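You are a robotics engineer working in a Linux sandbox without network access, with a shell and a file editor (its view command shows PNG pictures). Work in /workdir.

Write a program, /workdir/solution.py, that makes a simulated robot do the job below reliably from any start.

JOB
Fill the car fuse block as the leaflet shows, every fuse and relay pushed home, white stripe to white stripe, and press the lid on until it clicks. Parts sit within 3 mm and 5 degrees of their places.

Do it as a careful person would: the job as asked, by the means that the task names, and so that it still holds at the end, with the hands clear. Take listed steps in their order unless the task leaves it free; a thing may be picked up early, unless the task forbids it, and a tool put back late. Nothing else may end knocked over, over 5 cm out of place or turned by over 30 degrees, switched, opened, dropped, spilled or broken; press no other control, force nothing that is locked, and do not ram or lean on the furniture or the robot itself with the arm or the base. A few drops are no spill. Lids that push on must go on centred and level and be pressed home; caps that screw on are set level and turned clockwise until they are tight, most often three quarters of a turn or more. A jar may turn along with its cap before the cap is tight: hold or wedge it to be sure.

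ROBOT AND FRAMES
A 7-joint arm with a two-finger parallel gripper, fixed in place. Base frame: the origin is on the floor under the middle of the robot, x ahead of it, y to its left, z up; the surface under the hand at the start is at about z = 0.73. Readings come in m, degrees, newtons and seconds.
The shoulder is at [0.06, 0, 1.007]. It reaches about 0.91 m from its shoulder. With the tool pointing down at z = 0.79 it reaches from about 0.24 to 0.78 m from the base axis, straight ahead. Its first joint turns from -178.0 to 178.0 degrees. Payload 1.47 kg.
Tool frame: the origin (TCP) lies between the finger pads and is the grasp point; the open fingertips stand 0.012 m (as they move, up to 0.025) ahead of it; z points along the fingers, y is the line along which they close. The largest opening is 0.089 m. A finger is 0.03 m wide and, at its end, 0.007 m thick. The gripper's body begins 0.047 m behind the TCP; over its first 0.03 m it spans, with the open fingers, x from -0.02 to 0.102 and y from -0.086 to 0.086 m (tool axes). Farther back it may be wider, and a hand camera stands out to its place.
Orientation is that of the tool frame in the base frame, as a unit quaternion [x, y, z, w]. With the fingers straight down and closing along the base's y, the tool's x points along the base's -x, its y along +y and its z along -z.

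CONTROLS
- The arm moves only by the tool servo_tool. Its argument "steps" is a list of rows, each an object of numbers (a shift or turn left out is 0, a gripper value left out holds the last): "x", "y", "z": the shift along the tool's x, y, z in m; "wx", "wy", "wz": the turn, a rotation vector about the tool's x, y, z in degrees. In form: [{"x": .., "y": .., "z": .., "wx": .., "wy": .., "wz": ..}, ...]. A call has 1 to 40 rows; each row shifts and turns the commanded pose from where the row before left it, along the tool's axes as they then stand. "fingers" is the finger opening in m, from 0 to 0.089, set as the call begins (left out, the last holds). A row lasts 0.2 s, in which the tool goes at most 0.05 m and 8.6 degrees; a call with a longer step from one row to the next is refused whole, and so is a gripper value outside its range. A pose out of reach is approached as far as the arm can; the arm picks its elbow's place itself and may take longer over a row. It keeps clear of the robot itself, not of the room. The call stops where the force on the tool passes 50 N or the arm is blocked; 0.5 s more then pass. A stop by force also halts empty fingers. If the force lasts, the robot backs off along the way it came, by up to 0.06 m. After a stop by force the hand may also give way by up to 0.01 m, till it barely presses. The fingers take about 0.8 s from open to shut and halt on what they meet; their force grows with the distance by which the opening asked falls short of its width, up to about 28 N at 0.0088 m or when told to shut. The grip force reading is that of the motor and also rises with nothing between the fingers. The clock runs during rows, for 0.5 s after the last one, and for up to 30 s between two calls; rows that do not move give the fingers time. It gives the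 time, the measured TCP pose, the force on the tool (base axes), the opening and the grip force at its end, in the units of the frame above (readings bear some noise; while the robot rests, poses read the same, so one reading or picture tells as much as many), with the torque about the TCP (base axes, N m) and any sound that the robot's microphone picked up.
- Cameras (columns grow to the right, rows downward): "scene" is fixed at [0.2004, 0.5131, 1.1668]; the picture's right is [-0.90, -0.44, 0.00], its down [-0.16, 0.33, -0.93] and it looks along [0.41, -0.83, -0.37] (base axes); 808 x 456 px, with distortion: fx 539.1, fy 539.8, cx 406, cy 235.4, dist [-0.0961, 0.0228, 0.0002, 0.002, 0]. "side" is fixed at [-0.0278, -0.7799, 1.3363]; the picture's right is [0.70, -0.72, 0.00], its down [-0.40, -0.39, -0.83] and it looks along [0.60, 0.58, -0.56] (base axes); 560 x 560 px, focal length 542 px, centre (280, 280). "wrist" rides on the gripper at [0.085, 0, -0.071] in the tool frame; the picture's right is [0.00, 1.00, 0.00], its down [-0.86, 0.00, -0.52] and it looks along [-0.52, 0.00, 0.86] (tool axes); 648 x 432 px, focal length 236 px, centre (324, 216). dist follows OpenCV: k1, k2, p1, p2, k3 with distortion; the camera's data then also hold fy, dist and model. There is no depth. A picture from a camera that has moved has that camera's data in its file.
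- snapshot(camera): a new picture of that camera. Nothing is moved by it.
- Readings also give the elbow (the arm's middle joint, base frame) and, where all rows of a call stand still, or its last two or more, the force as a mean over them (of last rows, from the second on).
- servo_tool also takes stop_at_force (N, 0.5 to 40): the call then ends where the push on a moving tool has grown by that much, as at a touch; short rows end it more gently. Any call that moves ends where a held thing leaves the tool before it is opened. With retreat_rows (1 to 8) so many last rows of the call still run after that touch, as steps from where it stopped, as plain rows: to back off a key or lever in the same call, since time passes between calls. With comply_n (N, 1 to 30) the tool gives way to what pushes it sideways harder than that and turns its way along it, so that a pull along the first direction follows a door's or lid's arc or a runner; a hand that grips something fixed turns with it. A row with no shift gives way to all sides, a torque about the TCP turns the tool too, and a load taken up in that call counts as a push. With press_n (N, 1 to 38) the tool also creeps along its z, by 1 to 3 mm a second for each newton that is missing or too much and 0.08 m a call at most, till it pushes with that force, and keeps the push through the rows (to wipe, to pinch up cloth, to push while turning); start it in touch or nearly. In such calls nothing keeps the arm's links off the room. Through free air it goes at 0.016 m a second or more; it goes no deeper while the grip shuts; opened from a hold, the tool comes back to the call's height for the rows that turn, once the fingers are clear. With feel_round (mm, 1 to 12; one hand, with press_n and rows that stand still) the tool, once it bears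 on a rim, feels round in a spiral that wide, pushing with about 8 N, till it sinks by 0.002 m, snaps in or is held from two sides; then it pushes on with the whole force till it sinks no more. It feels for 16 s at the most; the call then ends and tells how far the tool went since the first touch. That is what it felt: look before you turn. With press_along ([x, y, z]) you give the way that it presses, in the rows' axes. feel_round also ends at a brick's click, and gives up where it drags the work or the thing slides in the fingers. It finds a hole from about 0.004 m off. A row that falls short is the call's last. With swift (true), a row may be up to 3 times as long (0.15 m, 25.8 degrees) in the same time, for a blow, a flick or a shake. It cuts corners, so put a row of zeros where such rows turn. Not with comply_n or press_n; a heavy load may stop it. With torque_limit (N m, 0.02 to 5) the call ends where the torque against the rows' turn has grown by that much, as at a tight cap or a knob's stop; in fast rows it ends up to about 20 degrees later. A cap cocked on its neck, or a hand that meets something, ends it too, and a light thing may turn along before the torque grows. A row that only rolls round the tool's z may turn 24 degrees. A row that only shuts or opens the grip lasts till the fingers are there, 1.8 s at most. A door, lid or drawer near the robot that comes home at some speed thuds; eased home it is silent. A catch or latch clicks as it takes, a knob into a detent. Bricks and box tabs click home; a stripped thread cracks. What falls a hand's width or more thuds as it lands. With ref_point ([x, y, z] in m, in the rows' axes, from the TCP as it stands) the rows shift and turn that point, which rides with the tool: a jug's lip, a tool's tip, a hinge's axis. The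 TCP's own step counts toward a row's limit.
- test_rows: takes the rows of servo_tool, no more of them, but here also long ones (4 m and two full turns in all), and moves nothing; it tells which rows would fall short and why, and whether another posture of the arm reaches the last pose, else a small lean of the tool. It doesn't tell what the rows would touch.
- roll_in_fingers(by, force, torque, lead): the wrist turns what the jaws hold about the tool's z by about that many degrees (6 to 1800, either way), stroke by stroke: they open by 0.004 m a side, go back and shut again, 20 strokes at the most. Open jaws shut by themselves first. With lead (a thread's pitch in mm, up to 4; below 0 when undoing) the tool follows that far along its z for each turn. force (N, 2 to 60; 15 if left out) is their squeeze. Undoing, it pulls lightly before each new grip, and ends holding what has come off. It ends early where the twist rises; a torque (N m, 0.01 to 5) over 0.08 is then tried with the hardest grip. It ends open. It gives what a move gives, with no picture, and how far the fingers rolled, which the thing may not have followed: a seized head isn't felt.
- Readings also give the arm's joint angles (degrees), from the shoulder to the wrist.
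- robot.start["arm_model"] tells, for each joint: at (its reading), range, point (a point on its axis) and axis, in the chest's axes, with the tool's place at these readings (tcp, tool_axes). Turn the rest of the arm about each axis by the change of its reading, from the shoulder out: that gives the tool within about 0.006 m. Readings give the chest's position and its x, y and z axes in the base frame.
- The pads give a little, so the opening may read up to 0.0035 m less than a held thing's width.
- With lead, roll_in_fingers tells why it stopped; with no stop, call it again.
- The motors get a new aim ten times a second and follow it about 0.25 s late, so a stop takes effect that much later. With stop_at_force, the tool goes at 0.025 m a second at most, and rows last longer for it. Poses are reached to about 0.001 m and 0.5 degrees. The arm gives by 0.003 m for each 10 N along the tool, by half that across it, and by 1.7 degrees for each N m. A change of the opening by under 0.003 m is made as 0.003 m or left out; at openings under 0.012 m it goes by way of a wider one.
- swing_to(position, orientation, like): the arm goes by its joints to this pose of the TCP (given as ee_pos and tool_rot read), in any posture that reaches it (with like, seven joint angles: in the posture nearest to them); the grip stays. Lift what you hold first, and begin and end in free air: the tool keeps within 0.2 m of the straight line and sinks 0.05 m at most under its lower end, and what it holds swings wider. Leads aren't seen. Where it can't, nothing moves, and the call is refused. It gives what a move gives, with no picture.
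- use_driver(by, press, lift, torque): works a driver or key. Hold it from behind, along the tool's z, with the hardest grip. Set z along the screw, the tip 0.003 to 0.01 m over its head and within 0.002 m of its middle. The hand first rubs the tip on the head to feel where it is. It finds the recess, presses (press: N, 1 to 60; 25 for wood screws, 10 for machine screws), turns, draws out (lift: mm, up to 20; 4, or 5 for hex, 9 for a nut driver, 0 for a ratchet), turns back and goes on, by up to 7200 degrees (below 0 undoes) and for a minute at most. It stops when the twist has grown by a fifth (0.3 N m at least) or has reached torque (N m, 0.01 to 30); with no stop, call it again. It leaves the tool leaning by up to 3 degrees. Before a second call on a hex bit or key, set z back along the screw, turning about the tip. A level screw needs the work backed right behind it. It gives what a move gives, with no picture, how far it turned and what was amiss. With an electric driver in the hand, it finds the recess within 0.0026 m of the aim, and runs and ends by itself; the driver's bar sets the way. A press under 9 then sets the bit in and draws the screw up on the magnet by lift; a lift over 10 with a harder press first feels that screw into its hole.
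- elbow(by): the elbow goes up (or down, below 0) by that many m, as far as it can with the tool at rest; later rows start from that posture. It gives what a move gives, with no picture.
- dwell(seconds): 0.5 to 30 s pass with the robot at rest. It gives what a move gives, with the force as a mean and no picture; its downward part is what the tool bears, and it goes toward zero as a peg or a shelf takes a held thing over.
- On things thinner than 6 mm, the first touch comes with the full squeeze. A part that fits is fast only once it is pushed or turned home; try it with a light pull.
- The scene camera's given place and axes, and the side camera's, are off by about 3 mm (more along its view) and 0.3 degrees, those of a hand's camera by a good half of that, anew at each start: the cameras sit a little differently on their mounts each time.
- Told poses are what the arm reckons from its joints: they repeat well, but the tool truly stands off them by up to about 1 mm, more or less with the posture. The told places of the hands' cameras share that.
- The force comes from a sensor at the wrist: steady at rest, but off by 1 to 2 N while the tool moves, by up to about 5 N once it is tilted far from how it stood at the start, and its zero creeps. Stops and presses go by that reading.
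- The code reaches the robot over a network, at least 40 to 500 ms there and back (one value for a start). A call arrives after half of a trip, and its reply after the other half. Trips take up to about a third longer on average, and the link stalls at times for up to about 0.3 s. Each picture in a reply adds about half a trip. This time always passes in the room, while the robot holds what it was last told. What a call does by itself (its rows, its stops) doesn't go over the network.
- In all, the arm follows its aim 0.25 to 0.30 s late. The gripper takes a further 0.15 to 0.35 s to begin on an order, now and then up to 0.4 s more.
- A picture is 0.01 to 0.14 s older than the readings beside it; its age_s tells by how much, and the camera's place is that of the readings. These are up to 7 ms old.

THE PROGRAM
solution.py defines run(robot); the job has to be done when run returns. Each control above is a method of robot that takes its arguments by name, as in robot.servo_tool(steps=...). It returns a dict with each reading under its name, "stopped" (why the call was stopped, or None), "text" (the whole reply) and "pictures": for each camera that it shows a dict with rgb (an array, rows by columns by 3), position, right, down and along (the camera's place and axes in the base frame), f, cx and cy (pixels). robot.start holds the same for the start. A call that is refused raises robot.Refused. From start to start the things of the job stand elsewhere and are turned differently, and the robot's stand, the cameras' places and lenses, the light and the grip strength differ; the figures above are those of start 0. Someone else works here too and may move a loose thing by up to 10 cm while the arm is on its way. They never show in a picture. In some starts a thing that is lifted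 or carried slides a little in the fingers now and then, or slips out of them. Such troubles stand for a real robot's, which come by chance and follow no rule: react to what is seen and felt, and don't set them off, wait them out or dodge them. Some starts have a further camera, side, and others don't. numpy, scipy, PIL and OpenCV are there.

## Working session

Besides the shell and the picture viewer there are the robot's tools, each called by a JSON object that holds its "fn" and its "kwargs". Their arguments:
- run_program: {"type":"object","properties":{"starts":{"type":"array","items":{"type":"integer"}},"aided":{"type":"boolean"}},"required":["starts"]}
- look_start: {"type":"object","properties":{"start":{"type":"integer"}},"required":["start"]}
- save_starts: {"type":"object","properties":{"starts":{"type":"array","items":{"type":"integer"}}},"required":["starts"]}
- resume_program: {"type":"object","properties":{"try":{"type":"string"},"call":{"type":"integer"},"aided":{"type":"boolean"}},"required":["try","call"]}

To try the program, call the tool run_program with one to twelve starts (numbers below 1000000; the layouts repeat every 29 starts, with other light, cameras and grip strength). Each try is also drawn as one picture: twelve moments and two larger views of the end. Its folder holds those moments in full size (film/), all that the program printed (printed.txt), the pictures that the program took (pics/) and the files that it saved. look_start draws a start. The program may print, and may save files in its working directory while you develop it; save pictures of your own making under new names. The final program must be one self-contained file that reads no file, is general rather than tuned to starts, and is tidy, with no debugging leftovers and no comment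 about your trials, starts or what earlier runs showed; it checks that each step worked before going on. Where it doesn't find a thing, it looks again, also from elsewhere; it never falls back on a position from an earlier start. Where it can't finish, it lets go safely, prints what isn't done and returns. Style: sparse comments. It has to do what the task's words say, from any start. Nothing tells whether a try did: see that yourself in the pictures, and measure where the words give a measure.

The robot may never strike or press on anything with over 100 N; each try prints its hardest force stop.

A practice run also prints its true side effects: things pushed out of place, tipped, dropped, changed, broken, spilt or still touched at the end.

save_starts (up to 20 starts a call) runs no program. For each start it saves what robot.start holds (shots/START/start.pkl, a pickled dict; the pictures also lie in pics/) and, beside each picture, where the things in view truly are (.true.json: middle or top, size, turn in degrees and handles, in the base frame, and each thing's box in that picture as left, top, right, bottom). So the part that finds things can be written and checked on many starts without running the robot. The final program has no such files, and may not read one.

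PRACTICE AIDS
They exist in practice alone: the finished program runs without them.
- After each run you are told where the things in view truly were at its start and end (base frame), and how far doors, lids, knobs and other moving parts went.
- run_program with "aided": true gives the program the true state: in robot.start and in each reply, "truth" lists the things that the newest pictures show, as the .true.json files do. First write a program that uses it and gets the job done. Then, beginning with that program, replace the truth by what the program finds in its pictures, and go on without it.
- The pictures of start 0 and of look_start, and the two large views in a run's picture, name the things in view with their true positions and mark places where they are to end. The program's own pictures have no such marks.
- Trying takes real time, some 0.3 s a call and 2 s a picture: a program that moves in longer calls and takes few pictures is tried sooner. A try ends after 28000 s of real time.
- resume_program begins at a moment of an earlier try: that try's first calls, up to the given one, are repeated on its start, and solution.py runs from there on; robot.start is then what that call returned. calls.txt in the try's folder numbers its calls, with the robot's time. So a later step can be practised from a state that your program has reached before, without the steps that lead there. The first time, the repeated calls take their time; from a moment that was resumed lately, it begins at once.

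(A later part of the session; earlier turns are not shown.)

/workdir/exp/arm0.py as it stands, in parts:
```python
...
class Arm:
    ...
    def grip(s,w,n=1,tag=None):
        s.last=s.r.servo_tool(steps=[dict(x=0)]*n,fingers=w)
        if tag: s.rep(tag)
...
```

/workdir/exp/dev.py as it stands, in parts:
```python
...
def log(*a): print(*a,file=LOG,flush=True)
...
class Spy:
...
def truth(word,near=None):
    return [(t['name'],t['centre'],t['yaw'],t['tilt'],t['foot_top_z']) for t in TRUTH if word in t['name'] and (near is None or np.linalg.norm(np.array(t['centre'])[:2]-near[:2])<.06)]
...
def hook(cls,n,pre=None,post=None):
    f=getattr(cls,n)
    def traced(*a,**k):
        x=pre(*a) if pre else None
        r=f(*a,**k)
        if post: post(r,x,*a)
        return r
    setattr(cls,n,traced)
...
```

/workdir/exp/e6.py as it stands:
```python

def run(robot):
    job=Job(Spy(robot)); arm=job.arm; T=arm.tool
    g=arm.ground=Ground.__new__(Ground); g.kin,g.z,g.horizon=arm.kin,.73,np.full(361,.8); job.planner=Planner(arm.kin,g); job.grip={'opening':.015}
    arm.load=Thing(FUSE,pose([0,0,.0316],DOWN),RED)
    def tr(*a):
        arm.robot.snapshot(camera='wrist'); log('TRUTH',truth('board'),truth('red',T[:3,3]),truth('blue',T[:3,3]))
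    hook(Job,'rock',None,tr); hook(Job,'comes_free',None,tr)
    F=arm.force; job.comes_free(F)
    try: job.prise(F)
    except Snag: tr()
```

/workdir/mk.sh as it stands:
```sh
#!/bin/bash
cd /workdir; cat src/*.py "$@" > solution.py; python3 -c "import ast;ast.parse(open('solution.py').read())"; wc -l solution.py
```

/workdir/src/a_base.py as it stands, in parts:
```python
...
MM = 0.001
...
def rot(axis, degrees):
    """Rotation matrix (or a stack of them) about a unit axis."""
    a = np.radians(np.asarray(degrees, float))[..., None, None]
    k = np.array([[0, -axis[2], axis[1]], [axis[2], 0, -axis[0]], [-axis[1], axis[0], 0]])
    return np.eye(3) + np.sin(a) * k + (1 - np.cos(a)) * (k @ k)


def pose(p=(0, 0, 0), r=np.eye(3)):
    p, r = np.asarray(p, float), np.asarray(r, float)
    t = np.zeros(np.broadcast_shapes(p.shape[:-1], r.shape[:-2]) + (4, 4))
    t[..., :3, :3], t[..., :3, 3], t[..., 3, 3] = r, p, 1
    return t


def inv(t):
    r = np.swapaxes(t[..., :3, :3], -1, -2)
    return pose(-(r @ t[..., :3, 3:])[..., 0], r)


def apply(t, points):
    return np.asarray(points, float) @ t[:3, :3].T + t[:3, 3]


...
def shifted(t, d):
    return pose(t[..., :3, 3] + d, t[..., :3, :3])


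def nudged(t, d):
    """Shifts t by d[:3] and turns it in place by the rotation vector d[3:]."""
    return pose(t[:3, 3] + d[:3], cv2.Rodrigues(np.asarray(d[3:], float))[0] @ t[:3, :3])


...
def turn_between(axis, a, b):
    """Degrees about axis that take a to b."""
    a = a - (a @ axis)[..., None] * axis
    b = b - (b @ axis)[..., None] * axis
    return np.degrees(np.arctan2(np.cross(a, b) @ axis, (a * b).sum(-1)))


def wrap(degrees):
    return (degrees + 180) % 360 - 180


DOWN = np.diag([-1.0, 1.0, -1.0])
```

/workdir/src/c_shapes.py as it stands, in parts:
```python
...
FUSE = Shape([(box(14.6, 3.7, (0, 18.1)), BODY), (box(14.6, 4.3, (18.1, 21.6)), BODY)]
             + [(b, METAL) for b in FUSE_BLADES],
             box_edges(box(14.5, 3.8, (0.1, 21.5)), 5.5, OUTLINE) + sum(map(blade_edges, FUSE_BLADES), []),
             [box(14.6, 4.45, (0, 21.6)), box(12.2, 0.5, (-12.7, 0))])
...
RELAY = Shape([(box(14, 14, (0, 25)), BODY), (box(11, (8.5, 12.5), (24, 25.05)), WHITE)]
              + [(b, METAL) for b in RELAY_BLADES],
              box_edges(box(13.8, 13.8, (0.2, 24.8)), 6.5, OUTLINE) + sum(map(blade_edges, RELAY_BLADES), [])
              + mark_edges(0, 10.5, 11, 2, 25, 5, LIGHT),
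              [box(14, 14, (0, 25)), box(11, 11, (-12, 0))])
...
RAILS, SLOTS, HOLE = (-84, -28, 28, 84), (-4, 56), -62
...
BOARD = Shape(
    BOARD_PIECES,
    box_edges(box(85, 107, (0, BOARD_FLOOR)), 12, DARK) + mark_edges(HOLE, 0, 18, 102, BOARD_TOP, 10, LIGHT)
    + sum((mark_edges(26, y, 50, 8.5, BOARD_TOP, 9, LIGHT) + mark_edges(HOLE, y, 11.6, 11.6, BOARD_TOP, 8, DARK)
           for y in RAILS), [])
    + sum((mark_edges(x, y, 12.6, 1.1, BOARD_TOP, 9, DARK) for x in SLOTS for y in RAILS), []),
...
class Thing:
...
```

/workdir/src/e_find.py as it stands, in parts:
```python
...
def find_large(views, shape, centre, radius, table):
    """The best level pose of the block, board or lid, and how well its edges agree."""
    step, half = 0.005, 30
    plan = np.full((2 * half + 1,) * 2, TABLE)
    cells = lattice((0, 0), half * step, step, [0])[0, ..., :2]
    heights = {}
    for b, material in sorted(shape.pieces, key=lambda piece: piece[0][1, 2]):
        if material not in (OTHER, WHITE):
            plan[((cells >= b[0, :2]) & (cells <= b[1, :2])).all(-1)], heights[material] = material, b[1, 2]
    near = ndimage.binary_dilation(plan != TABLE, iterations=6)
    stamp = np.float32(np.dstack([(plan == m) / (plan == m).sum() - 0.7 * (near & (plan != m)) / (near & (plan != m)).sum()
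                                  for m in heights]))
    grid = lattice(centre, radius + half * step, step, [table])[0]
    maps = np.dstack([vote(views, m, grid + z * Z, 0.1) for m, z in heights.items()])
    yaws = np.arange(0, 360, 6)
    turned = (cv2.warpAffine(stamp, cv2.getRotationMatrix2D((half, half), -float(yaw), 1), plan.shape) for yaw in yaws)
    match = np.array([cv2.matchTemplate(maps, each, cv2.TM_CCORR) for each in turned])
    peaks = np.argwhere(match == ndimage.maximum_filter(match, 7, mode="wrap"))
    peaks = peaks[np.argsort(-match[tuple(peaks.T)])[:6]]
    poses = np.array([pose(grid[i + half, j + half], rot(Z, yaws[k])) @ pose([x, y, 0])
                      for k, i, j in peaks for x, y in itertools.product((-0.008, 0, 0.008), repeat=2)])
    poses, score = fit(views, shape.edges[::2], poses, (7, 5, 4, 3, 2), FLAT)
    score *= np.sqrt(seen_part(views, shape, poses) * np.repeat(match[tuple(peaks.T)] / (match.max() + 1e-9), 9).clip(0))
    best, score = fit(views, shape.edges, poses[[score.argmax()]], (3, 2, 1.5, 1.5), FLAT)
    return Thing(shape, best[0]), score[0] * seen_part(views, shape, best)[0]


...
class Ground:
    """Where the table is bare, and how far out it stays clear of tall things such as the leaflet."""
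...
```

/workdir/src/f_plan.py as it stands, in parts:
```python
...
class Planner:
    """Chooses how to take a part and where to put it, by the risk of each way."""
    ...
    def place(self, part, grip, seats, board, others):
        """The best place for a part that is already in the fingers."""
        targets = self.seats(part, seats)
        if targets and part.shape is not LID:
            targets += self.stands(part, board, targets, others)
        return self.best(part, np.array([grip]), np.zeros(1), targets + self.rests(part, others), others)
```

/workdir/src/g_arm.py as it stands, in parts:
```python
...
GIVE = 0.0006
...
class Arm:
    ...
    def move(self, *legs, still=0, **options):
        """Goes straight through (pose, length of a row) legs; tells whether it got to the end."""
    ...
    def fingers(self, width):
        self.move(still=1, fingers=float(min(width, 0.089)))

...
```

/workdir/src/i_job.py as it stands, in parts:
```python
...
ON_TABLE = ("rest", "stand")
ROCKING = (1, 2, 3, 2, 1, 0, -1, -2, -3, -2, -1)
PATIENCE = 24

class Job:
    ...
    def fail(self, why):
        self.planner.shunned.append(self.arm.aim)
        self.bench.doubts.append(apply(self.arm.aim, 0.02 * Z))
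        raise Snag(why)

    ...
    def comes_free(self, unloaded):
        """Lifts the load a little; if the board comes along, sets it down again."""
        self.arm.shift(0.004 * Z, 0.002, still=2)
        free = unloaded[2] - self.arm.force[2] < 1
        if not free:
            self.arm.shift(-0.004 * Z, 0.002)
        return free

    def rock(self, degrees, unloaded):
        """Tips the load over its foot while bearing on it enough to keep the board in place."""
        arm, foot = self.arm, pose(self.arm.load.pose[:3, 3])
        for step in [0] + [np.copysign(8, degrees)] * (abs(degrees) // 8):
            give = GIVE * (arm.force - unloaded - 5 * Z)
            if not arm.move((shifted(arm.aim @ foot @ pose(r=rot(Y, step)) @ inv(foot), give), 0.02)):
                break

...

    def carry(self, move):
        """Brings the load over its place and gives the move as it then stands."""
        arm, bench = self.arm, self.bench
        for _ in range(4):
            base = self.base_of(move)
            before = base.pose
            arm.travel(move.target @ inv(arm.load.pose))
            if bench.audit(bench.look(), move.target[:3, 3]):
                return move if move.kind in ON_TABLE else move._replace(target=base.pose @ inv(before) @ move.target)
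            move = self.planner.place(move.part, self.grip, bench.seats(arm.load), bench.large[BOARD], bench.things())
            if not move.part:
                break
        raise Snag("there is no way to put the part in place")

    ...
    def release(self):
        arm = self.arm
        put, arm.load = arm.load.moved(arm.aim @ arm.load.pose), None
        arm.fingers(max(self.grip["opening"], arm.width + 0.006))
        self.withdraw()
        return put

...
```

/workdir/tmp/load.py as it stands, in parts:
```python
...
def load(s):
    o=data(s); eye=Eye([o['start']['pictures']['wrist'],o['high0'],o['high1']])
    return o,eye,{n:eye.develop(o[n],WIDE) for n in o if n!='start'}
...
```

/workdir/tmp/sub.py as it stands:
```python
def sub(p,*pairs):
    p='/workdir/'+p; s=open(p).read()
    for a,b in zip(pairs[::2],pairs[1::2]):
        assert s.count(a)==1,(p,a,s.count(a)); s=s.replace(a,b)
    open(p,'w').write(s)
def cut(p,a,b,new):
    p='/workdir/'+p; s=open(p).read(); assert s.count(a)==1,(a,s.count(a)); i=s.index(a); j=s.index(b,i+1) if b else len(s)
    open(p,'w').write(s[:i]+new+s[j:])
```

```bash
cd /workdir && cat > tmp/ed.py <<'EOF'
exec(open('/workdir/tmp/sub.py').read())
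cut('src/i_job.py','    def rock(self','    def carry(self','''    def rock(self, lean, unloaded):
        """Tips the hand over the load's foot to this lean, bearing on it enough to keep the board in place."""
        arm, foot = self.arm, pose(self.arm.load.pose[:3, 3])
        degrees = lean - np.degrees(np.arcsin(arm.aim[2, 0]))
        for step in [0] + [np.copysign(8, degrees)] * round(abs(degrees) / 8):
            give = GIVE * (arm.force - unloaded - 5 * Z)
            if not arm.move((shifted(arm.aim @ foot @ pose(r=rot(Y, step)) @ inv(foot), give), 0.02)):
                break

    def prise(self, unloaded):
        """Levers out a part whose blades are wedged in the board."""
        arm, first = self.arm, self.arm.aim
        if abs(first[2, 1]) < 0.3 and (arm.width < 0.015 or arm.load.shape is RELAY):
            for lean in (64, -24, 0):
                self.rock(lean, unloaded)
                if all(self.comes_free(unloaded) for _ in range(4)):
                    arm.move((shifted(first, 0.03 * Z), 0.005))
                    self.fail("the part was wedged")
        self.release()
        self.fail("the part is stuck")

''')
sub('src/i_job.py','ROCKING = (1, 2, 3, 2, 1, 0, -1, -2, -3, -2, -1)\n','')
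EOF
python3 tmp/ed.py && ./mk.sh exp/dev.py exp/e6.py; sed -n 370,385p runs/022_start6/calls.txt | cut -c1-150; tmp/G 022_start6 "MOVE|SNAG" | tail -12
```

```text
1798 solution.py
370 651.2 s servo_tool
371 652.2 s servo_tool
372 653.3 s servo_tool
373 655.0 s servo_tool
374 656.8 s servo_tool
375 657.5 s test_rows
376 661.8 s servo_tool
377 661.9 s snapshot
378 665.7 s servo_tool
379 667.2 s servo_tool
380 668.9 s servo_tool
381 674.1 s servo_tool
382 675.2 s servo_tool
383 676.9 s servo_tool
384 682.2 s servo_tool
385 683.3 s servo_tool
406:MOVE seat 0.11 <red [403.9 406.8 758.2] t0 y-45> lean 0,0 w9 g0.06 -> [516.8 211.8 770. ]
432:MOVE seat 0.11 <blue [395.1 479.9 758.2] t0 y131> lean 0,0 w9 g0.06 -> [567.3 229.1 770. ]
448:SNAG the part was wedged
590:MOVE slot 1.72 <blue [284.2 515.5 733.5] t87 y-37> lean 57,-30 w29 g0.44 -> [428.6 402.3 753.8]
713:MOVE seat 0.11 <blue [424.6 403.3 758.2] t0 y-28> lean 0,0 w9 g0.06 -> [567.3 229.1 770. ]
719:SNAG things have moved
821:MOVE rest 2.78 <blue [411. 371.9 739.1] t109 y-14> lean 19,0 w29 g0.15 -> [288.4 512.3 734.2]
933:MOVE slot 1.69 <blue [286.6 508.3 734.2] t90 y-24> lean 60,-30 w29 g0.44 -> [433.5 401.6 753.8]
1053:MOVE seat 0.11 <blue [436.9 402.5 758.2] t0 y-25> lean 0,0 w9 g0.06 -> [567.3 229.1 770. ]
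1180:MOVE rest 3.30 <green [431.5 318.8 733.5] t87 y4> lean -23,-20 w29 g0.37 -> [297.3 508.3 734.2]
1292:MOVE slot 1.69 <green [295.4 504.2 734.2] t90 y-25> lean 60,-30 w29 g0.44 -> [435.9 399.3 753.8]
1412:MOVE seat 0.11 <green [434. 396.5 758.2] t0 y-26> lean 0,0 w9 g0.06 -> [590.1 264.4 770. ]
```

{"fn": "resume_program", "kwargs": {"try": "018_start20", "call": 177, "aided": true}}

```text
start 20: the program ran to its end; ended at 321 s after 47 calls; force stops 0; side effects: none; picture: runs/024_start20/film.png
truly, at the start (base frame, m): car fuse block middle [0.495, -0.222, 0.75], turned 169.0 degrees; green maxi fuse middle [0.647, 0.117, 0.734], turned -114.0 degrees; red maxi fuse middle [0.622, -0.011, 0.759], turned -180.0 degrees; yellow maxi fuse middle [0.606, 0.104, 0.734], turned -143.0 degrees; orange maxi fuse middle [0.603, -0.075, 0.743], turned 178.0 degrees; yellow maxi fuse middle [0.634, 0.03, 0.751], turned -180.0 degrees; orange maxi fuse middle [0.732, -0.013, 0.734], turned -178.0 degrees; blue maxi fuse middle [0.508, 0.119, 0.734], turned -77.0 degrees; green maxi fuse middle [0.549, -0.033, 0.743], turned 154.0 degrees; grey cube relay middle [0.698, 0.108, 0.744], turned -109.0 degrees; black cube relay middle [0.487, 0.011, 0.749], turned 160.0 degrees; black cube relay middle [0.691, 0.06, 0.761], turned 90.0 degrees; purple cube relay middle [0.564, 0.03, 0.761], turned 3.0 degrees; fuse block lid middle [0.621, -0.433, 0.758], turned 20.0 degrees; fuse and relay board middle [0.607, -0.002, 0.742], turned -90.0 degrees
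truly, at the end (base frame, m): car fuse block middle [0.495, -0.222, 0.75], turned 169.0 degrees; green maxi fuse middle [0.647, 0.117, 0.734], turned -114.0 degrees; red maxi fuse middle [0.624, -0.013, 0.77], turned -179.0 degrees; yellow maxi fuse middle [0.606, 0.104, 0.734], turned -143.0 degrees; orange maxi fuse middle [0.597, -0.078, 0.743], turned 179.0 degrees; yellow maxi fuse middle [0.626, 0.028, 0.751], turned -179.0 degrees; orange maxi fuse middle [0.732, -0.013, 0.734], turned -178.0 degrees; blue maxi fuse middle [0.508, 0.119, 0.734], turned -77.0 degrees; green maxi fuse middle [0.542, -0.037, 0.743], turned 155.0 degrees; grey cube relay middle [0.55, -0.27, 0.777], turned -11.0 degrees; black cube relay middle [0.508, -0.261, 0.777], turned -12.0 degrees; black cube relay middle [0.467, -0.253, 0.777], turned -11.0 degrees; purple cube relay middle [0.426, -0.244, 0.777], turned -11.0 degrees; fuse block lid middle [0.621, -0.433, 0.758], turned 20.0 degrees; fuse and relay board middle [0.599, -0.004, 0.742], turned -89.0 degrees; fuse block leaflet middle [0.915, -0.258, 0.863], turned -96.0 degrees
```

```bash
cd /workdir && tmp/L 024_start20 22 80 200
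```

```text
TRUTH [('fuse and relay board', [0.602, -0.003, 0.742], -89.0, 0, [0.73, 0.754])] [('red', [0.613, -0.012, 0.759], -179.0, 22, [0.738, 0.781])] []
 298.0 rock<prise [598.1 -12.1 774.3] F [-0.2 0.4 5.6] w 9.0 
 298.9 rock<prise [601.4 -12.2 777.4] F [ 3.4 -0.9 3.7] w 9.0 
 299.7 rock<prise [605.6 -12.1 780.3] F [ 2.6 -0.7 5.7] w 9.0 
 300.5 rock<prise [610. -11.8 782.8] F [3.1 0. 3.9] w 9.0 
 301.3 rock<prise [614.5 -11.3 784. ] F [ 2.6 -0.2 2.2] w 9.0 
 302.1 rock<prise [619.5 -11.7 784.8] F [1.4 0.4 4.4] w 9.0 
 302.9 rock<prise [624.5 -12. 785.4] F [ 1.4 -0.7 3.7] w 9.0 
 303.8 rock<prise [628.9 -12.1 786.2] F [-0.6 0. 5. ] w 9.0 
 304.6 rock<prise [633.5 -12.4 786.7] F [0.3 0.6 6.4] w 9.0 
 305.3 rock<prise [637.3 -12.2 786.7] F [-0.5 -0.4 5.8] w 9.0 
 306.1 rock<prise [641.2 -12. 786. ] F [-0.1 -0.6 5.3] w 9.0 
 307.0 rock<prise [645.1 -12.7 784.5] F [ 0.1 -0.2 4.9] w 9.0 
 pic 5 tr<prise
TRUTH [('fuse and relay board', [0.6, -0.005, 0.742], -89.0, 0, [0.73, 0.754])] [('red', [0.631, -0.013, 0.769], -179.0, 65, [0.748, 0.789])] []
 308.7 comes_free<<genexpr> [645.5 -12.3 784.8] F [ 0. -0.9 -1.1] w 9.0 
 309.9 comes_free<<genexpr> [645.6 -12.2 784.7] F [-1.7 -0.5 5. ] w 9.0 
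 pic 6 tr<<genexpr>
TRUTH [('fuse and relay board', [0.601, -0.004, 0.742], -89.0, 0, [0.73, 0.754])] [('red', [0.631, -0.013, 0.769], -179.0, 65, [0.749, 0.79])] []
 310.8 rock<prise [645.4 -12.2 784.8] F [ 0.9 -0.6 4.3] w 9.0 
 311.6 rock<prise [642.1 -12.4 786.3] F [ 0.7 -0.8 4.5] w 9.0 
 312.4 rock<prise [638.5 -12.4 788. ] F [-1.2 0.2 8.6] w 9.0 
 313.2 rock<prise [634. -12.7 789. ] F [2.6 0.6 4.7] w 9.0 
 pic 7 tr<prise
TRUTH [('fuse and relay board', [0.602, -0.004, 0.742], -89.0, 0, [0.73, 0.754])] [('red', [0.626, -0.013, 0.77], -179.0, 44, [0.748, 0.793])] []
 315.0 comes_free<<genexpr> [631.1 -13.3 789. ] F [1.5 0.1 0.2] w 9.0 
 pic 8 tr<<genexpr>
TRUTH [('fuse and relay board', [0.599, -0.005, 0.742], -89.0, 0, [0.73, 0.754])] [('red', [0.623, -0.013, 0.77], -179.0, 45, [0.748, 0.793])] []
 316.7 comes_free<<genexpr> [631.7 -13.9 792.3] F [ 0.3 -0.3 -2.6] w 9.0 
 317.9 comes_free<<genexpr> [631.4 -13. 789.1] F [ 1.1 -0.3 -0.7] w 9.0 
 pic 9 tr<<genexpr>
TRUTH [('fuse and relay board', [0.599, -0.004, 0.742], -89.0, 0, [0.73, 0.754])] [('red', [0.624, -0.013, 0.77], -179.0, 45, [0.748, 0.793])] []
 319.2 fingers<release {f: 0.015} [631.4 -13. 789.2] F [ 0.7 -0.3 0.1] w 15.2 
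 320.8 withdraw<release [631.1 -13.9 849.9] F [ 0.2 -0.2 0.1] w 15.2 
SNAG the part is stuck
 pic 10 tr<run
TRUTH [('fuse and relay board', [0.599, -0.004, 0.742], -89.0, 0, [0.73, 0.754])] [('red', [0.624, -0.013, 0.77], -179.0, 45, [0.748, 0.793])] []
```

{"fn": "resume_program", "kwargs": {"try": "022_start6", "call": 379, "aided": true}}

```text
start 6: the program ran to its end; ended at 713 s after 49 calls; force stops 1, the hardest at 50 N; side effects: none; picture: runs/025_start6/film.png
truly, at the start (base frame, m): car fuse block middle [0.523, 0.232, 0.75], turned 57.0 degrees; green maxi fuse middle [0.437, 0.326, 0.74], turned -6.0 degrees; red maxi fuse middle [0.447, 0.619, 0.734], turned 161.0 degrees; yellow maxi fuse middle [0.586, 0.529, 0.734], turned -48.0 degrees; orange maxi fuse middle [0.516, 0.498, 0.743], turned -133.0 degrees; yellow maxi fuse middle [0.29, 0.487, 0.734], turned -9.0 degrees; orange maxi fuse middle [0.624, 0.43, 0.734], turned -171.0 degrees; blue maxi fuse middle [0.395, 0.48, 0.759], turned -50.0 degrees; green maxi fuse middle [0.518, 0.363, 0.737], turned -158.0 degrees; grey cube relay middle [0.442, 0.527, 0.761], turned 135.0 degrees; black cube relay middle [0.337, 0.514, 0.744], turned -86.0 degrees; black cube relay middle [0.482, 0.566, 0.761], turned 135.0 degrees; purple cube relay middle [0.397, 0.553, 0.744], turned 19.0 degrees; fuse block lid middle [0.761, 0.129, 0.758], turned 136.0 degrees; fuse and relay board middle [0.466, 0.463, 0.742], turned -45.0 degrees
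truly, at the end (base frame, m): car fuse block middle [0.523, 0.232, 0.75], turned 57.0 degrees; green maxi fuse middle [0.199, 0.257, 0.734], turned 154.0 degrees; red maxi fuse middle [0.516, 0.211, 0.775], turned 57.0 degrees; yellow maxi fuse middle [0.586, 0.529, 0.734], turned -48.0 degrees; orange maxi fuse middle [0.493, 0.509, 0.743], turned -137.0 degrees; yellow maxi fuse middle [0.539, 0.247, 0.775], turned 57.0 degrees; orange maxi fuse middle [0.562, 0.282, 0.775], turned 57.0 degrees; blue maxi fuse middle [0.398, 0.47, 0.759], turned -49.0 degrees; green maxi fuse middle [0.493, 0.176, 0.775], turned 57.0 degrees; grey cube relay middle [0.459, 0.198, 0.777], turned -123.0 degrees; black cube relay middle [0.482, 0.234, 0.777], turned -123.0 degrees; black cube relay middle [0.504, 0.269, 0.777], turned -123.0 degrees; purple cube relay middle [0.527, 0.304, 0.777], turned -123.0 degrees; fuse block lid middle [0.761, 0.129, 0.758], turned 136.0 degrees; fuse and relay board middle [0.469, 0.452, 0.742], turned -46.0 degrees; fuse block leaflet middle [0.803, 0.507, 0.863], turned -47.0 degrees
```

```bash
cd /workdir && tmp/L 025_start6 1 80 170 | grep -v " pic "; grep -n "blue" runs/022_start6/log.txt | sed -n 1,8p | cut -c1-200
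```

```text
 668.9 comes_free<run [394.3 480.2 788.6] F [ 0.1 -0.1 -2.6] w 8.3 
 670.1 comes_free<run [395.2 480. 786.2] F [ 0. -0.8 -0.3] w 8.3 
TRUTH [('fuse and relay board', [0.466, 0.463, 0.742], -45.0, 0, [0.73, 0.754])] [] [('blue', [0.395, 0.48, 0.759], -49.0, 0, [0.742, 0.776])]
 671.3 rock<prise [395.1 479.9 786.1] F [-0.5 -1.3 5.2] w 8.3 
 672.1 rock<prise [391.4 484.1 787.3] F [-0.7 0.1 6.2] w 8.3 
 673.0 rock<prise [387. 489. 788.5] F [-2.2 1.1 7.8] w 8.3 
 673.9 rock<prise [383.7 492.4 789.2] F [-1. 1.2 9.1] w 8.3 
 674.8 rock<prise [379. 497.3 789. ] F [-1.5 2.3 8. ] w 8.3 
 675.6 rock<prise [376.7 499.6 787.4] F [-1.3 0. 8.5] w 8.3 
 676.7 rock<prise [373.6 502.2 784.8] F [0.6 2.4 5.4] w 8.3 
 677.6 rock<prise [372.6 504.4 780.9] F [-0.7 -0.2 3.9] w 8.3 
 678.5 rock<prise [371.1 505.3 775.9] F [0.4 0.8 4.3] w 8.3 
TRUTH [('fuse and relay board', [0.446, 0.484, 0.81], -44.0, 61, [0.73, 0.89])] [] [('blue', [0.387, 0.488, 0.764], -50.0, 61, [0.743, 0.785])]
 680.5 comes_free<<genexpr> [371.1 503.8 776.2] F [ 1.2 -0.3 -2.5] w 8.3 
 681.7 comes_free<<genexpr> [371. 504.2 775.9] F [ 0.1 -1.3 1.8] w 8.3 
TRUTH [('fuse and relay board', [0.446, 0.483, 0.81], -44.0, 61, [0.73, 0.89])] [] [('blue', [0.387, 0.487, 0.764], -49.0, 62, [0.743, 0.785])]
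 682.9 rock<prise [370.9 504.2 775.8] F [-0.7 -0.5 5.2] w 8.3 
 683.7 rock<prise [375.9 500.3 780.3] F [ 4.6 -1.8 6.3] w 8.3 
 684.6 rock<prise [380.4 496.7 784.3] F [ 3.6 -2.4 6.3] w 8.3 
 685.5 rock<prise [382.6 494.3 787.1] F [ 3.5 -1.8 3.8] w 8.3 
 686.4 rock<prise [386.8 490.2 788.8] F [ 2. -2.6 5.3] w 8.3 
 687.3 rock<prise [389. 486.5 789.2] F [ 2. -1. 3.9] w 8.3 
 688.2 rock<prise [391.8 482.2 788.6] F [ 1.7 -0.6 0.9] w 8.3 
 689.2 rock<prise [395.6 479.1 786.7] F [ 0.1 0.1 -2.5] w 8.3 
 690.1 rock<prise [400.7 475.4 785.5] F [2.1 0.2 2.1] w 8.3 
 691.0 rock<prise [402.2 474.2 785.6] F [-3.1 0.3 6.5] w 8.6 
 691.8 rock<prise [404.3 471.1 785.7] F [-1.7 1. 6. ] w 8.6 
 692.9 rock<prise [406. 468. 784.7] F [-1.3 1.4 4.7] w 8.6 
TRUTH [('fuse and relay board', [0.472, 0.454, 0.742], -46.0, 0, [0.73, 0.754])] [] [('blue', [0.402, 0.472, 0.759], -49.0, 4, [0.741, 0.777])]
 694.7 comes_free<<genexpr> [405.6 466.1 784.7] F [-1.9 1.6 0.7] w 8.6 
TRUTH [('fuse and relay board', [0.472, 0.452, 0.742], -46.0, 0, [0.73, 0.754])] [] [('blue', [0.402, 0.47, 0.759], -49.0, 4, [0.741, 0.777])]
 696.6 comes_free<<genexpr> [406.3 465.6 787.5] F [-1.3 0.6 -0.7] w 8.6 
TRUTH [('fuse and relay board', [0.472, 0.452, 0.744], -46.0, 1, [0.73, 0.757])] [] [('blue', [0.402, 0.469, 0.762], -49.0, 4, [0.744, 0.78])]
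 698.4 comes_free<<genexpr> [406.1 466.5 791.7] F [-0.3 0.2 -1.7] w 8.6 
 699.7 comes_free<<genexpr> [405.6 466.7 788.3] F [-1.6 1.3 -0.7] w 8.6 
TRUTH [('fuse and relay board', [0.472, 0.453, 0.744], -46.0, 1, [0.73, 0.758])] [] [('blue', [0.402, 0.47, 0.763], -49.0, 4, [0.745, 0.781])]
 700.8 rock<prise [405.2 466.9 785.2] F [-1.2 1.1 0.2] w 8.6 
 701.7 rock<prise [401.4 470.9 785. ] F [-1.2 -0.1 3.3] w 8.6 
 702.6 rock<prise [396.7 476.2 787.6] F [-3.4 -0.8 7.7] w 8.6 
 703.5 rock<prise [392.3 480.2 789.4] F [-0.2 2.1 5.4] w 8.6 
TRUTH [('fuse and relay board', [0.468, 0.457, 0.765], -46.0, 16, [0.73, 0.8])] [] [('blue', [0.395, 0.477, 0.764], -49.0, 19, [0.743, 0.785])]
 705.3 comes_free<<genexpr> [392.7 476.6 789.6] F [-0.7 1.4 1.3] w 8.6 
TRUTH [('fuse and relay board', [0.468, 0.453, 0.766], -45.0, 17, [0.73, 0.802])] [] [('blue', [0.396, 0.473, 0.764], -49.0, 19, [0.743, 0.785])]
 707.2 comes_free<<genexpr> [393.4 477. 792.3] F [-0.1 -0.1 -2.2] w 8.6 
 709.2 comes_free<<genexpr> [393.1 477. 789.9] F [ 1. -0.3 1.3] w 8.6 
TRUTH [('fuse and relay board', [0.469, 0.454, 0.766], -45.0, 17, [0.73, 0.802])] [] [('blue', [0.396, 0.473, 0.765], -49.0, 19, [0.744, 0.786])]
 711.5 fingers<release {f: 0.015} [392.6 476.6 789.4] F [0.5 0.1 0.3] w 15.1 heard: thud
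 713.2 withdraw<release [392.5 476.8 848.7] F [ 0.2 0.2 -0.4] w 15.1 
SNAG the part is stuck
TRUTH [('fuse and relay board', [0.469, 0.452, 0.742], -46.0, 0, [0.73, 0.754])] [] [('blue', [0.398, 0.47, 0.759], -49.0, 1, [0.742, 0.776])]
29:SURVEY 0.7297991814633875 [<lid [761.1 128.4 758. ] t0 y-44>, <board [466.2 463.3 741.8] t0 y-45>, <block [524.7 231.6 750. ] t0 y57>, <blue [395.1 479.9 758.2] t0 y131>, <orange [625.  429.7 733.5
118: unsighted <blue [395.1 479.9 758.2] t0 y131> pic 22
432:MOVE seat 0.11 <blue [395.1 479.9 758.2] t0 y131> lean 0,0 w9 g0.06 -> [567.3 229.1 770. ]
467:RECOUNT [273.8 528.5 756. ] old [] new [<blue [284.2 515.5 733.5] t87 y-37>] missing []
590:MOVE slot 1.72 <blue [284.2 515.5 733.5] t87 y-37> lean 57,-30 w29 g0.44 -> [428.6 402.3 753.8]
606: held <blue [428.1 402.3 842.7] t0 y-27> [('blue maxi fuse', [0.428, 0.402, 0.843], -27.0, 1, [0.826, 0.86])]
611: held <blue [424.  401.1 778.7] t0 y-28> [('blue maxi fuse', [0.424, 0.4, 0.779], -28.0, 1, [0.762, 0.796])]
713:MOVE seat 0.11 <blue [424.6 403.3 758.2] t0 y-28> lean 0,0 w9 g0.06 -> [567.3 229.1 770. ]
```

```bash
cd /workdir && tmp/L 022_start6 432 468 190; tmp/G 022_start20 "MOVE|SNAG" | head -40
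```

```text
MOVE seat 0.11 <blue [395.1 479.9 758.2] t0 y131> lean 0,0 w9 g0.06 -> [567.3 229.1 770. ]
 661.8 travel<approach {f: 0.0889} [394.8 479.8 850.6] F [ 0. 0.1 -0.3] w 88.6 [ 52 28 3 97 -2 53 105]
 pic 60 look<approach
 665.7 lower<take {sf: 3, f: 0.0149} [394.2 479.9 785.8] F [-0.1 0. 0.1] w 14.4 
 short 0.0
 667.2 fingers<take {f: 0.0} [394.1 479.8 785.8] F [ 0.1 0. -0.1] w 8.3 
 668.9 ease_out<take [394.3 480.2 788.8] F [ 0.1 -0.1 -2.6] w 8.3 
 674.1 ease_out<take {sf: 12} [400. 474.4 790. ] F [0.9 0.5 0.6] w 8.6 
 675.2 ease_out<take [393.3 481.7 792. ] F [-1.1 1.3 3.7] w 8.6 
 676.9 ease_out<take [395.1 479.2 793.1] F [-0.1 0.2 -1.7] w 8.6 
 682.2 ease_out<take {sf: 12} [399.5 474.8 793.3] F [-0.5 0.1 -2.7] w 8.6 
 683.3 ease_out<take [395.2 479.2 794.3] F [ 0.1 -0.4 -1.8] w 8.6 
 685.0 ease_out<take [394.5 479.7 797.6] F [ 0.5 0. -2.1] w 8.6 
 690.9 ease_out<take {sf: 12} [399. 474.8 797.9] F [0.4 1. 1.4] w 8.6 
 692.1 ease_out<take [395.2 479.6 797.7] F [ 0.3 0.3 -0.2] w 8.6 
 693.8 ease_out<take [394.8 479.6 800.4] F [ 0.1 0. -0.1] w 8.6 
SNAG the part was wedged
 696.3 withdraw<recover [394.6 480.3 870. ] F [ 0.2 0.1 -0.1] w 8.6 
 698.5 travel<lay_down [273.8 527.9 869.7] F [ 0.1 0.1 -0.2] w 8.6 [ 61 24 7 101 -4 54 107]
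 703.6 lower<lay_down {sf: 3} [273.6 529.1 776.5] F [0.1 0.2 0.5] w 8.6 stopped in row 12 
 short 2.7
 704.9 fingers<release {f: 0.0149} [273.5 529.1 776.5] F [0.2 0.3 0.1] w 14.4 
 706.8 withdraw<release [273.8 528.3 849.2] F [ 0. 0.1 -0.1] w 14.4 
 708.6 travel<face {f: 0.0889} [291.5 523. 851.3] F [ 0.9 -0.1 0.2] w 88.9 [ 63 26 6 101 -16 52 96]
 pic 61 look<look_round
 713.2 travel<face {f: 0.0889} [271.2 546.9 839.3] F [-0.1 0.3 -0.2] w 88.9 [ 36 29 33 108 -16 39 -19]
 pic 62 look<look_round
 717.8 travel<face {f: 0.0889} [258.4 518.2 839.6] F [-0.5 0.1 -0.1] w 88.9 [ 24 44 54 94 -30 67 -125]
 pic 63 look<look_round
 722.4 travel<face {f: 0.0889} [480.7 361.9 895.2] F [-0.1 0.3 -0.1] w 88.9 [ 3 20 37 109 -5 49 -56]
 pic 64 look<look_round
 727.1 travel<face {f: 0.0889} [364.3 465.2 894.8] F [ 0.8 -0. -0.1] w 88.9 [ 40 18 21 108 -19 51 73]
 pic 65 look<look_round
LOCATE <board [471.8 476.4 741.8] t0 y-26> [-5.4 13.2 0. ][ 0. 0. 19.1]
 tracked <board [471.8 476.4 741.8] t0 y-26> [-5.4 13.2 0. ][ 0. 0. 19.1]
RECOUNT [273.8 528.5 756. ] old [] new [<blue [284.2 515.5 733.5] t87 y-37>] missing []
 731.3 travel<face {f: 0.0889} [440. 300.4 839.3] F [ 0.4 -0.1 -0.2] w 88.9 [ 36 15 5 118 -13 50 125]
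30:SNAG no move brought a part nearer to its place
31:MOVE seat 0.27 <purple [563.9 30.8 760.7] t0 y-177> lean 0,0 w28 g0.06 -> [425.8 -244.4 770. ]
66:MOVE seat 0.12 <black [690.2 62. 760.2] t6 y-90> lean 6,0 w28 g0.07 -> [467. -252.8 770. ]
101:MOVE stand 1.37 <grey [697.8 107.6 744.2] t90 y-86> lean -20,70 w28 g0.13 -> [584.7 222.6 742.2]
116:MOVE seat 0.11 <grey [584.7 222.6 748.7] t0 y-7> lean 0,0 w28 g0.06 -> [549.3 -269.6 770. ]
153:MOVE stand 1.43 <black [487.2 11.3 749. ] t91 y-19> lean -41,60 w28 g0.14 -> [562.5 223.6 742.2]
168:MOVE seat 0.13 <black [562.5 223.6 748.7] t0 y24> lean 0,0 w28 g0.06 -> [508.1 -261.2 770. ]
204:MOVE seat 0.11 <red [621.5 -10.3 758.6] t0 y0> lean 0,0 w9 g0.06 -> [516.3 -221.1 770. ]
223:SNAG the part is stuck
233:MOVE seat 0.11 <red [616.7 -9.6 769.1] t15 y2> lean -15,0 w9 g0.06 -> [516.3 -221.1 770. ]
254:SNAG the part is stuck
266:MOVE seat 0.12 <red [615. -9.2 771.9] t25 y-177> lean -25,0 w9 g0.06 -> [516.3 -221.1 770. ]
285:SNAG the part was wedged
309:MOVE slot 1.74 <yellow [606.1 103.7 733.9] t87 y-143> lean 57,-30 w29 g0.44 -> [507.7 -61.5 754.2]
332:SNAG something is in the way
358:MOVE slot 1.74 <yellow [496.4 344.9 733.9] t87 y145> lean 57,-30 w29 g0.44 -> [563.6 -59. 754.2]
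376:SNAG something is in the way
392:SNAG a pose is out of reach
444:MOVE slot 1.74 <green [646.5 116.8 733.9] t87 y-114> lean 57,-30 w29 g0.44 -> [561. 0.9 754.2]
465:MOVE seat 0.11 <green [561. 0.9 758.6] t0 y-87> lean 0,0 w9 g0.06 -> [560.6 -220.8 770. ]
490:SNAG the part does not go in
514:MOVE slot 1.89 <orange [731.6 -13.1 733.9] t87 y-178> lean -37,50 w29 g0.51 -> [672.9 5.9 754.2]
535:MOVE seat 0.14 <orange [672.9 5.9 758.6] t0 y93> lean 0,0 w9 g0.06 -> [434.5 -203.6 770. ]
561:MOVE slot 1.97 <green [417.7 -430.6 733.9] t87 y141> lean 47,-40 w29 g0.45 -> [563.6 -59. 754.2]
580:SNAG the part does not go in
584:SNAG a pose is out of reach
587:SNAG a pose is out of reach
600:MOVE seat 0.20 <green [559.6 -56.1 758.6] t0 y94> lean 0,0 w9 g0.06 -> [557.8 -229.2 770. ]
638:MOVE slot 1.73 <red [565.8 228. 733.9] t87 y33> lean 57,-30 w29 g0.44 -> [558. 3.5 754.2]
682:MOVE seat 0.11 <red [558. 3.5 758.6] t0 y-88> lean 0,0 w9 g0.06 -> [516.7 -220.7 770. ]
708:MOVE rest 3.75 <yellow [559.4 252.6 747.3] t180 y10> lean -30,60 w29 g0.54 -> [568.1 235.7 734.6]
723:MOVE slot 2.13 <yellow [566.1 239.7 734.6] t90 y-154> lean -30,60 w29 g0.64 -> [670. 7. 754.2]
742:SNAG the part does not go in
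764:MOVE slot 2.06 <yellow [589.5 208.1 734.2] t87 y-69> lean 57,-30 w29 g0.69 -> [551.4 4.7 754.2]
788:SNAG the part does not go in
```

```bash
cd /workdir
cat > tmp/ed.py <<'EOF'
exec(open('/workdir/tmp/sub.py').read())
cut('src/i_job.py','    def rock(self','    def carry(self','''    def prise(self, unloaded):
        """Works a wedged part loose in short strokes, bearing on it so that the board stays put."""
        arm, held = self.arm, self.arm.aim @ self.arm.load.pose
        ends = apply(inv(self.bench.large[BOARD].pose) @ held, [0.008 * X, -0.008 * X]) / MM
        if ends[:, 0].mean() < HOLE + 18:  # across a relay's hole: twist it towards the diagonal
            axis, step = Z, np.copysign(3, wrap(4 * turn_between(Z, X, ends[0] - ends[1])))
        else:  # across a slot: tip it over the blade that is caught
            aside = np.abs(ends[:, 1:2] - RAILS).min(1)
            axis, step = held[:3, 1], np.copysign(8, aside[1] - aside[0])
        for _ in range(4):
            for angle in (0, step, step, step):
                give = GIVE * (arm.force - unloaded - 10 * Z)
                arm.move((shifted(turned(held[:3, 3], axis, angle) @ arm.aim, give), 0.02))
            arm.move((arm.tool, 0.008))
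            arm.fingers(self.grip["opening"])
            arm.move((turned(apply(arm.aim, arm.load.middle), axis, -3 * step) @ arm.aim, 0.02))
            arm.fingers(0)
        self.release()
        self.fail("the part was wedged")

''')
sub('src/a_base.py','def nudged(t, d):','''def turned(point, axis, degrees):
    """The turn about an axis through a point."""
    return pose(point, rot(axis, degrees)) @ pose(-point)


def nudged(t, d):''')
EOF
python3 tmp/ed.py; grep -n "turned" src/*.py
cat > exp/e6.py <<'EOF'

def run(robot):
    job=Job(Spy(robot)); arm=job.arm; T=arm.tool
    g=arm.ground=Ground.__new__(Ground); g.kin,g.z,g.horizon=arm.kin,.73,np.full(361,.8); job.planner=Planner(arm.kin,g); job.grip={'opening':.015}
    arm.load=Thing(FUSE,pose([0,0,.0316],DOWN),RED)
    def tr(*a):
        arm.robot.snapshot(camera='wrist'); log('TRUTH',truth('board'),truth('red',T[:3,3]),truth('blue',T[:3,3]))
    tr(); b=truth('board')[0]; job.bench.large[BOARD]=Thing(BOARD,pose(b[1][:2]+[.73],rot(Z,b[2])))
    hook(Arm,'fingers',None,tr)
    F=arm.force; job.comes_free(F)
    try: job.prise(F)
    except Snag: tr()
EOF
sed -i 's/    turned = (cv2.warpAffine/    stamps = (cv2.warpAffine/; s/for each in turned\]/for each in stamps]/' src/e_find.py; ./mk.sh exp/dev.py exp/e6.py
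```

```text
src/a_base.py:54:def turned(point, axis, degrees):
src/e_find.py:42:    turned = (cv2.warpAffine(stamp, cv2.getRotationMatrix2D((half, half), -float(yaw), 1), plan.shape) for yaw in yaws)
src/e_find.py:43:    match = np.array([cv2.matchTemplate(maps, each, cv2.TM_CCORR) for each in turned])
src/e_find.py:98:    """A relay's pose, turned to the side of its top on which the pictures show the stripe."""
src/i_job.py:106:                arm.move((shifted(turned(held[:3, 3], axis, angle) @ arm.aim, give), 0.02))
src/i_job.py:109:            arm.move((turned(apply(arm.aim, arm.load.middle), axis, -3 * step) @ arm.aim, 0.02))
1803 solution.py
```

{"fn": "resume_program", "kwargs": {"try": "022_start6", "call": 379, "aided": true}}

```text
start 6: the program ran to its end; ended at 709 s after 47 calls; force stops 0; side effects: none; picture: runs/026_start6/film.png
truly, at the start (base frame, m): car fuse block middle [0.523, 0.232, 0.75], turned 57.0 degrees; green maxi fuse middle [0.437, 0.326, 0.74], turned -6.0 degrees; red maxi fuse middle [0.447, 0.619, 0.734], turned 161.0 degrees; yellow maxi fuse middle [0.586, 0.529, 0.734], turned -48.0 degrees; orange maxi fuse middle [0.516, 0.498, 0.743], turned -133.0 degrees; yellow maxi fuse middle [0.29, 0.487, 0.734], turned -9.0 degrees; orange maxi fuse middle [0.624, 0.43, 0.734], turned -171.0 degrees; blue maxi fuse middle [0.395, 0.48, 0.759], turned -50.0 degrees; green maxi fuse middle [0.518, 0.363, 0.737], turned -158.0 degrees; grey cube relay middle [0.442, 0.527, 0.761], turned 135.0 degrees; black cube relay middle [0.337, 0.514, 0.744], turned -86.0 degrees; black cube relay middle [0.482, 0.566, 0.761], turned 135.0 degrees; purple cube relay middle [0.397, 0.553, 0.744], turned 19.0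 degrees; fuse block lid middle [0.761, 0.129, 0.758], turned 136.0 degrees; fuse and relay board middle [0.466, 0.463, 0.742], turned -45.0 degrees
truly, at the end (base frame, m): car fuse block middle [0.523, 0.232, 0.75], turned 57.0 degrees; green maxi fuse middle [0.436, 0.323, 0.734], turned -9.0 degrees; red maxi fuse middle [0.516, 0.211, 0.775], turned 57.0 degrees; yellow maxi fuse middle [0.596, 0.563, 0.734], turned -21.0 degrees; orange maxi fuse middle [0.516, 0.515, 0.743], turned -123.0 degrees; yellow maxi fuse middle [0.539, 0.247, 0.775], turned 57.0 degrees; orange maxi fuse middle [0.562, 0.282, 0.775], turned 57.0 degrees; blue maxi fuse middle [0.402, 0.487, 0.758], turned -48.0 degrees; green maxi fuse middle [0.493, 0.176, 0.775], turned 57.0 degrees; grey cube relay middle [0.459, 0.198, 0.777], turned -123.0 degrees; black cube relay middle [0.482, 0.234, 0.777], turned -123.0 degrees; black cube relay middle [0.504, 0.269, 0.777], turned -123.0 degrees; purple cube relay middle [0.527, 0.304, 0.777], turned -123.0 degrees; fuse block lid middle [0.761, 0.129, 0.758], turned 136.0 degrees; fuse and relay board middle [0.469, 0.475, 0.742], turned -35.0 degrees; fuse block leaflet middle [0.803, 0.507, 0.863], turned -47.0 degrees
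```

{"fn": "resume_program", "kwargs": {"try": "018_start20", "call": 177, "aided": true}}

```text
start 20: the program ran to its end; ended at 318 s after 43 calls; force stops 0; side effects: fb fuse1 is still touched; picture: runs/027_start20/film.png
truly, at the start (base frame, m): car fuse block middle [0.495, -0.222, 0.75], turned 169.0 degrees; green maxi fuse middle [0.647, 0.117, 0.734], turned -114.0 degrees; red maxi fuse middle [0.622, -0.011, 0.759], turned -180.0 degrees; yellow maxi fuse middle [0.606, 0.104, 0.734], turned -143.0 degrees; orange maxi fuse middle [0.603, -0.075, 0.743], turned 178.0 degrees; yellow maxi fuse middle [0.634, 0.03, 0.751], turned -180.0 degrees; orange maxi fuse middle [0.732, -0.013, 0.734], turned -178.0 degrees; blue maxi fuse middle [0.508, 0.119, 0.734], turned -77.0 degrees; green maxi fuse middle [0.549, -0.033, 0.743], turned 154.0 degrees; grey cube relay middle [0.698, 0.108, 0.744], turned -109.0 degrees; black cube relay middle [0.487, 0.011, 0.749], turned 160.0 degrees; black cube relay middle [0.691, 0.06, 0.761], turned 90.0 degrees; purple cube relay middle [0.564, 0.03, 0.761], turned 3.0 degrees; fuse block lid middle [0.621, -0.433, 0.758], turned 20.0 degrees; fuse and relay board middle [0.607, -0.002, 0.742], turned -90.0 degrees
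truly, at the end (base frame, m): car fuse block middle [0.495, -0.222, 0.75], turned 169.0 degrees; green maxi fuse middle [0.647, 0.117, 0.734], turned -114.0 degrees; red maxi fuse middle [0.657, -0.014, 0.756], turned 1.0 degrees; yellow maxi fuse middle [0.606, 0.104, 0.734], turned -143.0 degrees; orange maxi fuse middle [0.601, -0.078, 0.743], turned 179.0 degrees; yellow maxi fuse middle [0.629, 0.028, 0.751], turned -179.0 degrees; orange maxi fuse middle [0.732, -0.013, 0.734], turned -178.0 degrees; blue maxi fuse middle [0.508, 0.119, 0.734], turned -77.0 degrees; green maxi fuse middle [0.545, -0.037, 0.743], turned 155.0 degrees; grey cube relay middle [0.55, -0.27, 0.777], turned -11.0 degrees; black cube relay middle [0.508, -0.261, 0.777], turned -12.0 degrees; black cube relay middle [0.467, -0.253, 0.777], turned -11.0 degrees; purple cube relay middle [0.426, -0.244, 0.777], turned -11.0 degrees; fuse block lid middle [0.621, -0.433, 0.758], turned 20.0 degrees; fuse and relay board middle [0.603, -0.005, 0.742], turned -89.0 degrees; fuse block leaflet middle [0.915, -0.258, 0.863], turned -96.0 degrees
```

```bash
cd /workdir && for r in 026_start6 027_start20; do tmp/L $r 1 80 170 | grep -v " pic \|prise<run" | sed 's/fuse and relay//'; done
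```

```text
TRUTH [(' board', [0.466, 0.463, 0.742], -45.0, 0, [0.73, 0.754])] [] [('blue', [0.394, 0.479, 0.759], -49.0, 0, [0.742, 0.776])]
 669.1 comes_free<run [394.3 480.2 788.6] F [ 0. 0. -2.6] w 8.3 
 670.3 comes_free<run [395.2 480. 786.2] F [ 0.1 -0.6 -0.4] w 8.3 
 676.3 fingers<prise {f: 0.015} [395.9 481. 784.9] F [0.3 0.1 0.4] w 15.1 
TRUTH [(' board', [0.466, 0.463, 0.742], -45.0, 0, [0.73, 0.754])] [] [('blue', [0.397, 0.481, 0.758], -58.0, 0, [0.741, 0.776])]
 679.0 fingers<prise {f: 0.0} [396.4 481.1 785.3] F [ 0.3 0. -0.1] w 8.3 
TRUTH [(' board', [0.469, 0.475, 0.742], -35.0, 0, [0.73, 0.754])] [] [('blue', [0.397, 0.481, 0.759], -49.0, 0, [0.741, 0.776])]
 685.2 fingers<prise {f: 0.015} [398.5 483.2 785.4] F [ 0.1 0. -0. ] w 15.1 
TRUTH [(' board', [0.469, 0.475, 0.742], -35.0, 0, [0.73, 0.754])] [] [('blue', [0.399, 0.483, 0.758], -57.0, 0, [0.741, 0.776])]
 687.9 fingers<prise {f: 0.0} [399. 482.8 785.4] F [-0.1 0.2 -0.2] w 8.6 
TRUTH [(' board', [0.469, 0.475, 0.742], -35.0, 0, [0.73, 0.754])] [] [('blue', [0.399, 0.483, 0.758], -48.0, 0, [0.741, 0.776])]
 694.0 fingers<prise {f: 0.015} [401. 484.4 785.3] F [-0.3 0.2 0.6] w 15.1 
TRUTH [(' board', [0.469, 0.475, 0.742], -35.0, 0, [0.73, 0.754])] [] [('blue', [0.401, 0.485, 0.758], -56.0, 0, [0.741, 0.776])]
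 696.5 fingers<prise {f: 0.0} [401.2 484.7 784.7] F [0.1 0.1 0. ] w 8.6 
TRUTH [(' board', [0.469, 0.475, 0.742], -35.0, 0, [0.73, 0.754])] [] [('blue', [0.401, 0.486, 0.758], -48.0, 0, [0.741, 0.776])]
 702.9 fingers<prise {f: 0.015} [402.2 485.5 783.8] F [ 0.1 -0. 0.6] w 15.1 
TRUTH [(' board', [0.469, 0.475, 0.742], -35.0, 0, [0.73, 0.754])] [] [('blue', [0.402, 0.487, 0.758], -57.0, 0, [0.741, 0.776])]
 705.4 fingers<prise {f: 0.0} [402.6 485.2 783.9] F [ 0.2 0.1 -0. ] w 8.6 
TRUTH [(' board', [0.469, 0.475, 0.742], -35.0, 0, [0.73, 0.754])] [] [('blue', [0.402, 0.487, 0.758], -48.0, 0, [0.741, 0.776])]
 706.9 fingers<release {f: 0.015} [402.6 485.2 783.9] F [ 0.2 0.1 -0.1] w 15.5 
TRUTH [(' board', [0.469, 0.475, 0.742], -35.0, 0, [0.73, 0.754])] [] [('blue', [0.402, 0.487, 0.758], -48.0, 0, [0.741, 0.776])]
 708.7 withdraw<release [401.7 484.3 850.3] F [0.5 0.3 0. ] w 15.5 
SNAG the part was wedged
TRUTH [(' board', [0.469, 0.475, 0.742], -35.0, 0, [0.73, 0.754])] [] [('blue', [0.402, 0.487, 0.758], -48.0, 0, [0.741, 0.776])]
TRUTH [(' board', [0.607, -0.002, 0.742], -90.0, 0, [0.73, 0.754])] [('red', [0.622, -0.011, 0.759], -179.0, 0, [0.742, 0.776])] []
 283.6 comes_free<run [621.1 -11.8 789. ] F [ 0.3 -0.2 -2.8] w 8.6 
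 284.8 comes_free<run [620.8 -11. 786. ] F [-0.2 -0.7 0. ] w 8.6 
 290.4 fingers<prise {f: 0.015} [632.8 -11.4 788.6] F [ 0.1 -0.1 0.2] w 15.2 
TRUTH [(' board', [0.605, -0.003, 0.742], -89.0, 0, [0.73, 0.754])] [('red', [0.624, -0.012, 0.764], -178.0, 22, [0.742, 0.785])] []
 293.1 fingers<prise {f: 0.0} [624.8 -11.7 789.5] F [ 0.3 -0.1 0.2] w 9.0 
TRUTH [(' board', [0.605, -0.003, 0.742], -89.0, 0, [0.73, 0.754])] [('red', [0.624, -0.012, 0.764], -178.0, 22, [0.742, 0.785])] []
 298.8 fingers<prise {f: 0.015} [637.9 -12.3 790.6] F [0. 0.2 0.2] w 15.2 
TRUTH [(' board', [0.603, -0.004, 0.742], -89.0, 0, [0.73, 0.754])] [('red', [0.627, -0.012, 0.767], -178.0, 44, [0.745, 0.79])] []
 301.5 fingers<prise {f: 0.0} [628.7 -12.4 792.3] F [ 0.3 -0.2 0.1] w 9.0 
TRUTH [(' board', [0.603, -0.004, 0.742], -89.0, 0, [0.73, 0.754])] [('red', [0.627, -0.013, 0.767], -179.0, 44, [0.745, 0.79])] []
 307.0 fingers<prise {f: 0.015} [643.4 -12.3 792. ] F [ 0.3 -0.2 0.2] w 14.8 
TRUTH [(' board', [0.603, -0.004, 0.742], -89.0, 0, [0.73, 0.754])] [('red', [0.632, -0.013, 0.769], -179.0, 64, [0.748, 0.79])] []
 309.7 fingers<prise {f: 0.0} [634.5 -12.8 793.3] F [0.4 0.1 0.3] w 9.0 
TRUTH [(' board', [0.603, -0.005, 0.742], -89.0, 0, [0.73, 0.754])] [('red', [0.632, -0.013, 0.769], -178.0, 63, [0.748, 0.79])] []
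 315.1 fingers<prise {f: 0.015} [648.9 -13. 790. ] F [ 0.4 -0.3 0.1] w 14.8 
TRUTH [(' board', [0.603, -0.005, 0.742], -89.0, 0, [0.73, 0.754])] [('red', [0.657, -0.014, 0.756], 0.0, 180, [0.739, 0.773])] []
 318.0 fingers<prise {f: 0.0} [640.2 -13.6 791.1] F [ 0.5 -0.3 0.3] w 0.8 
SNAG the part slipped out
TRUTH [(' board', [0.603, -0.005, 0.742], -89.0, 0, [0.73, 0.754])] [('red', [0.657, -0.014, 0.756], 1.0, 179, [0.739, 0.774])] []
```

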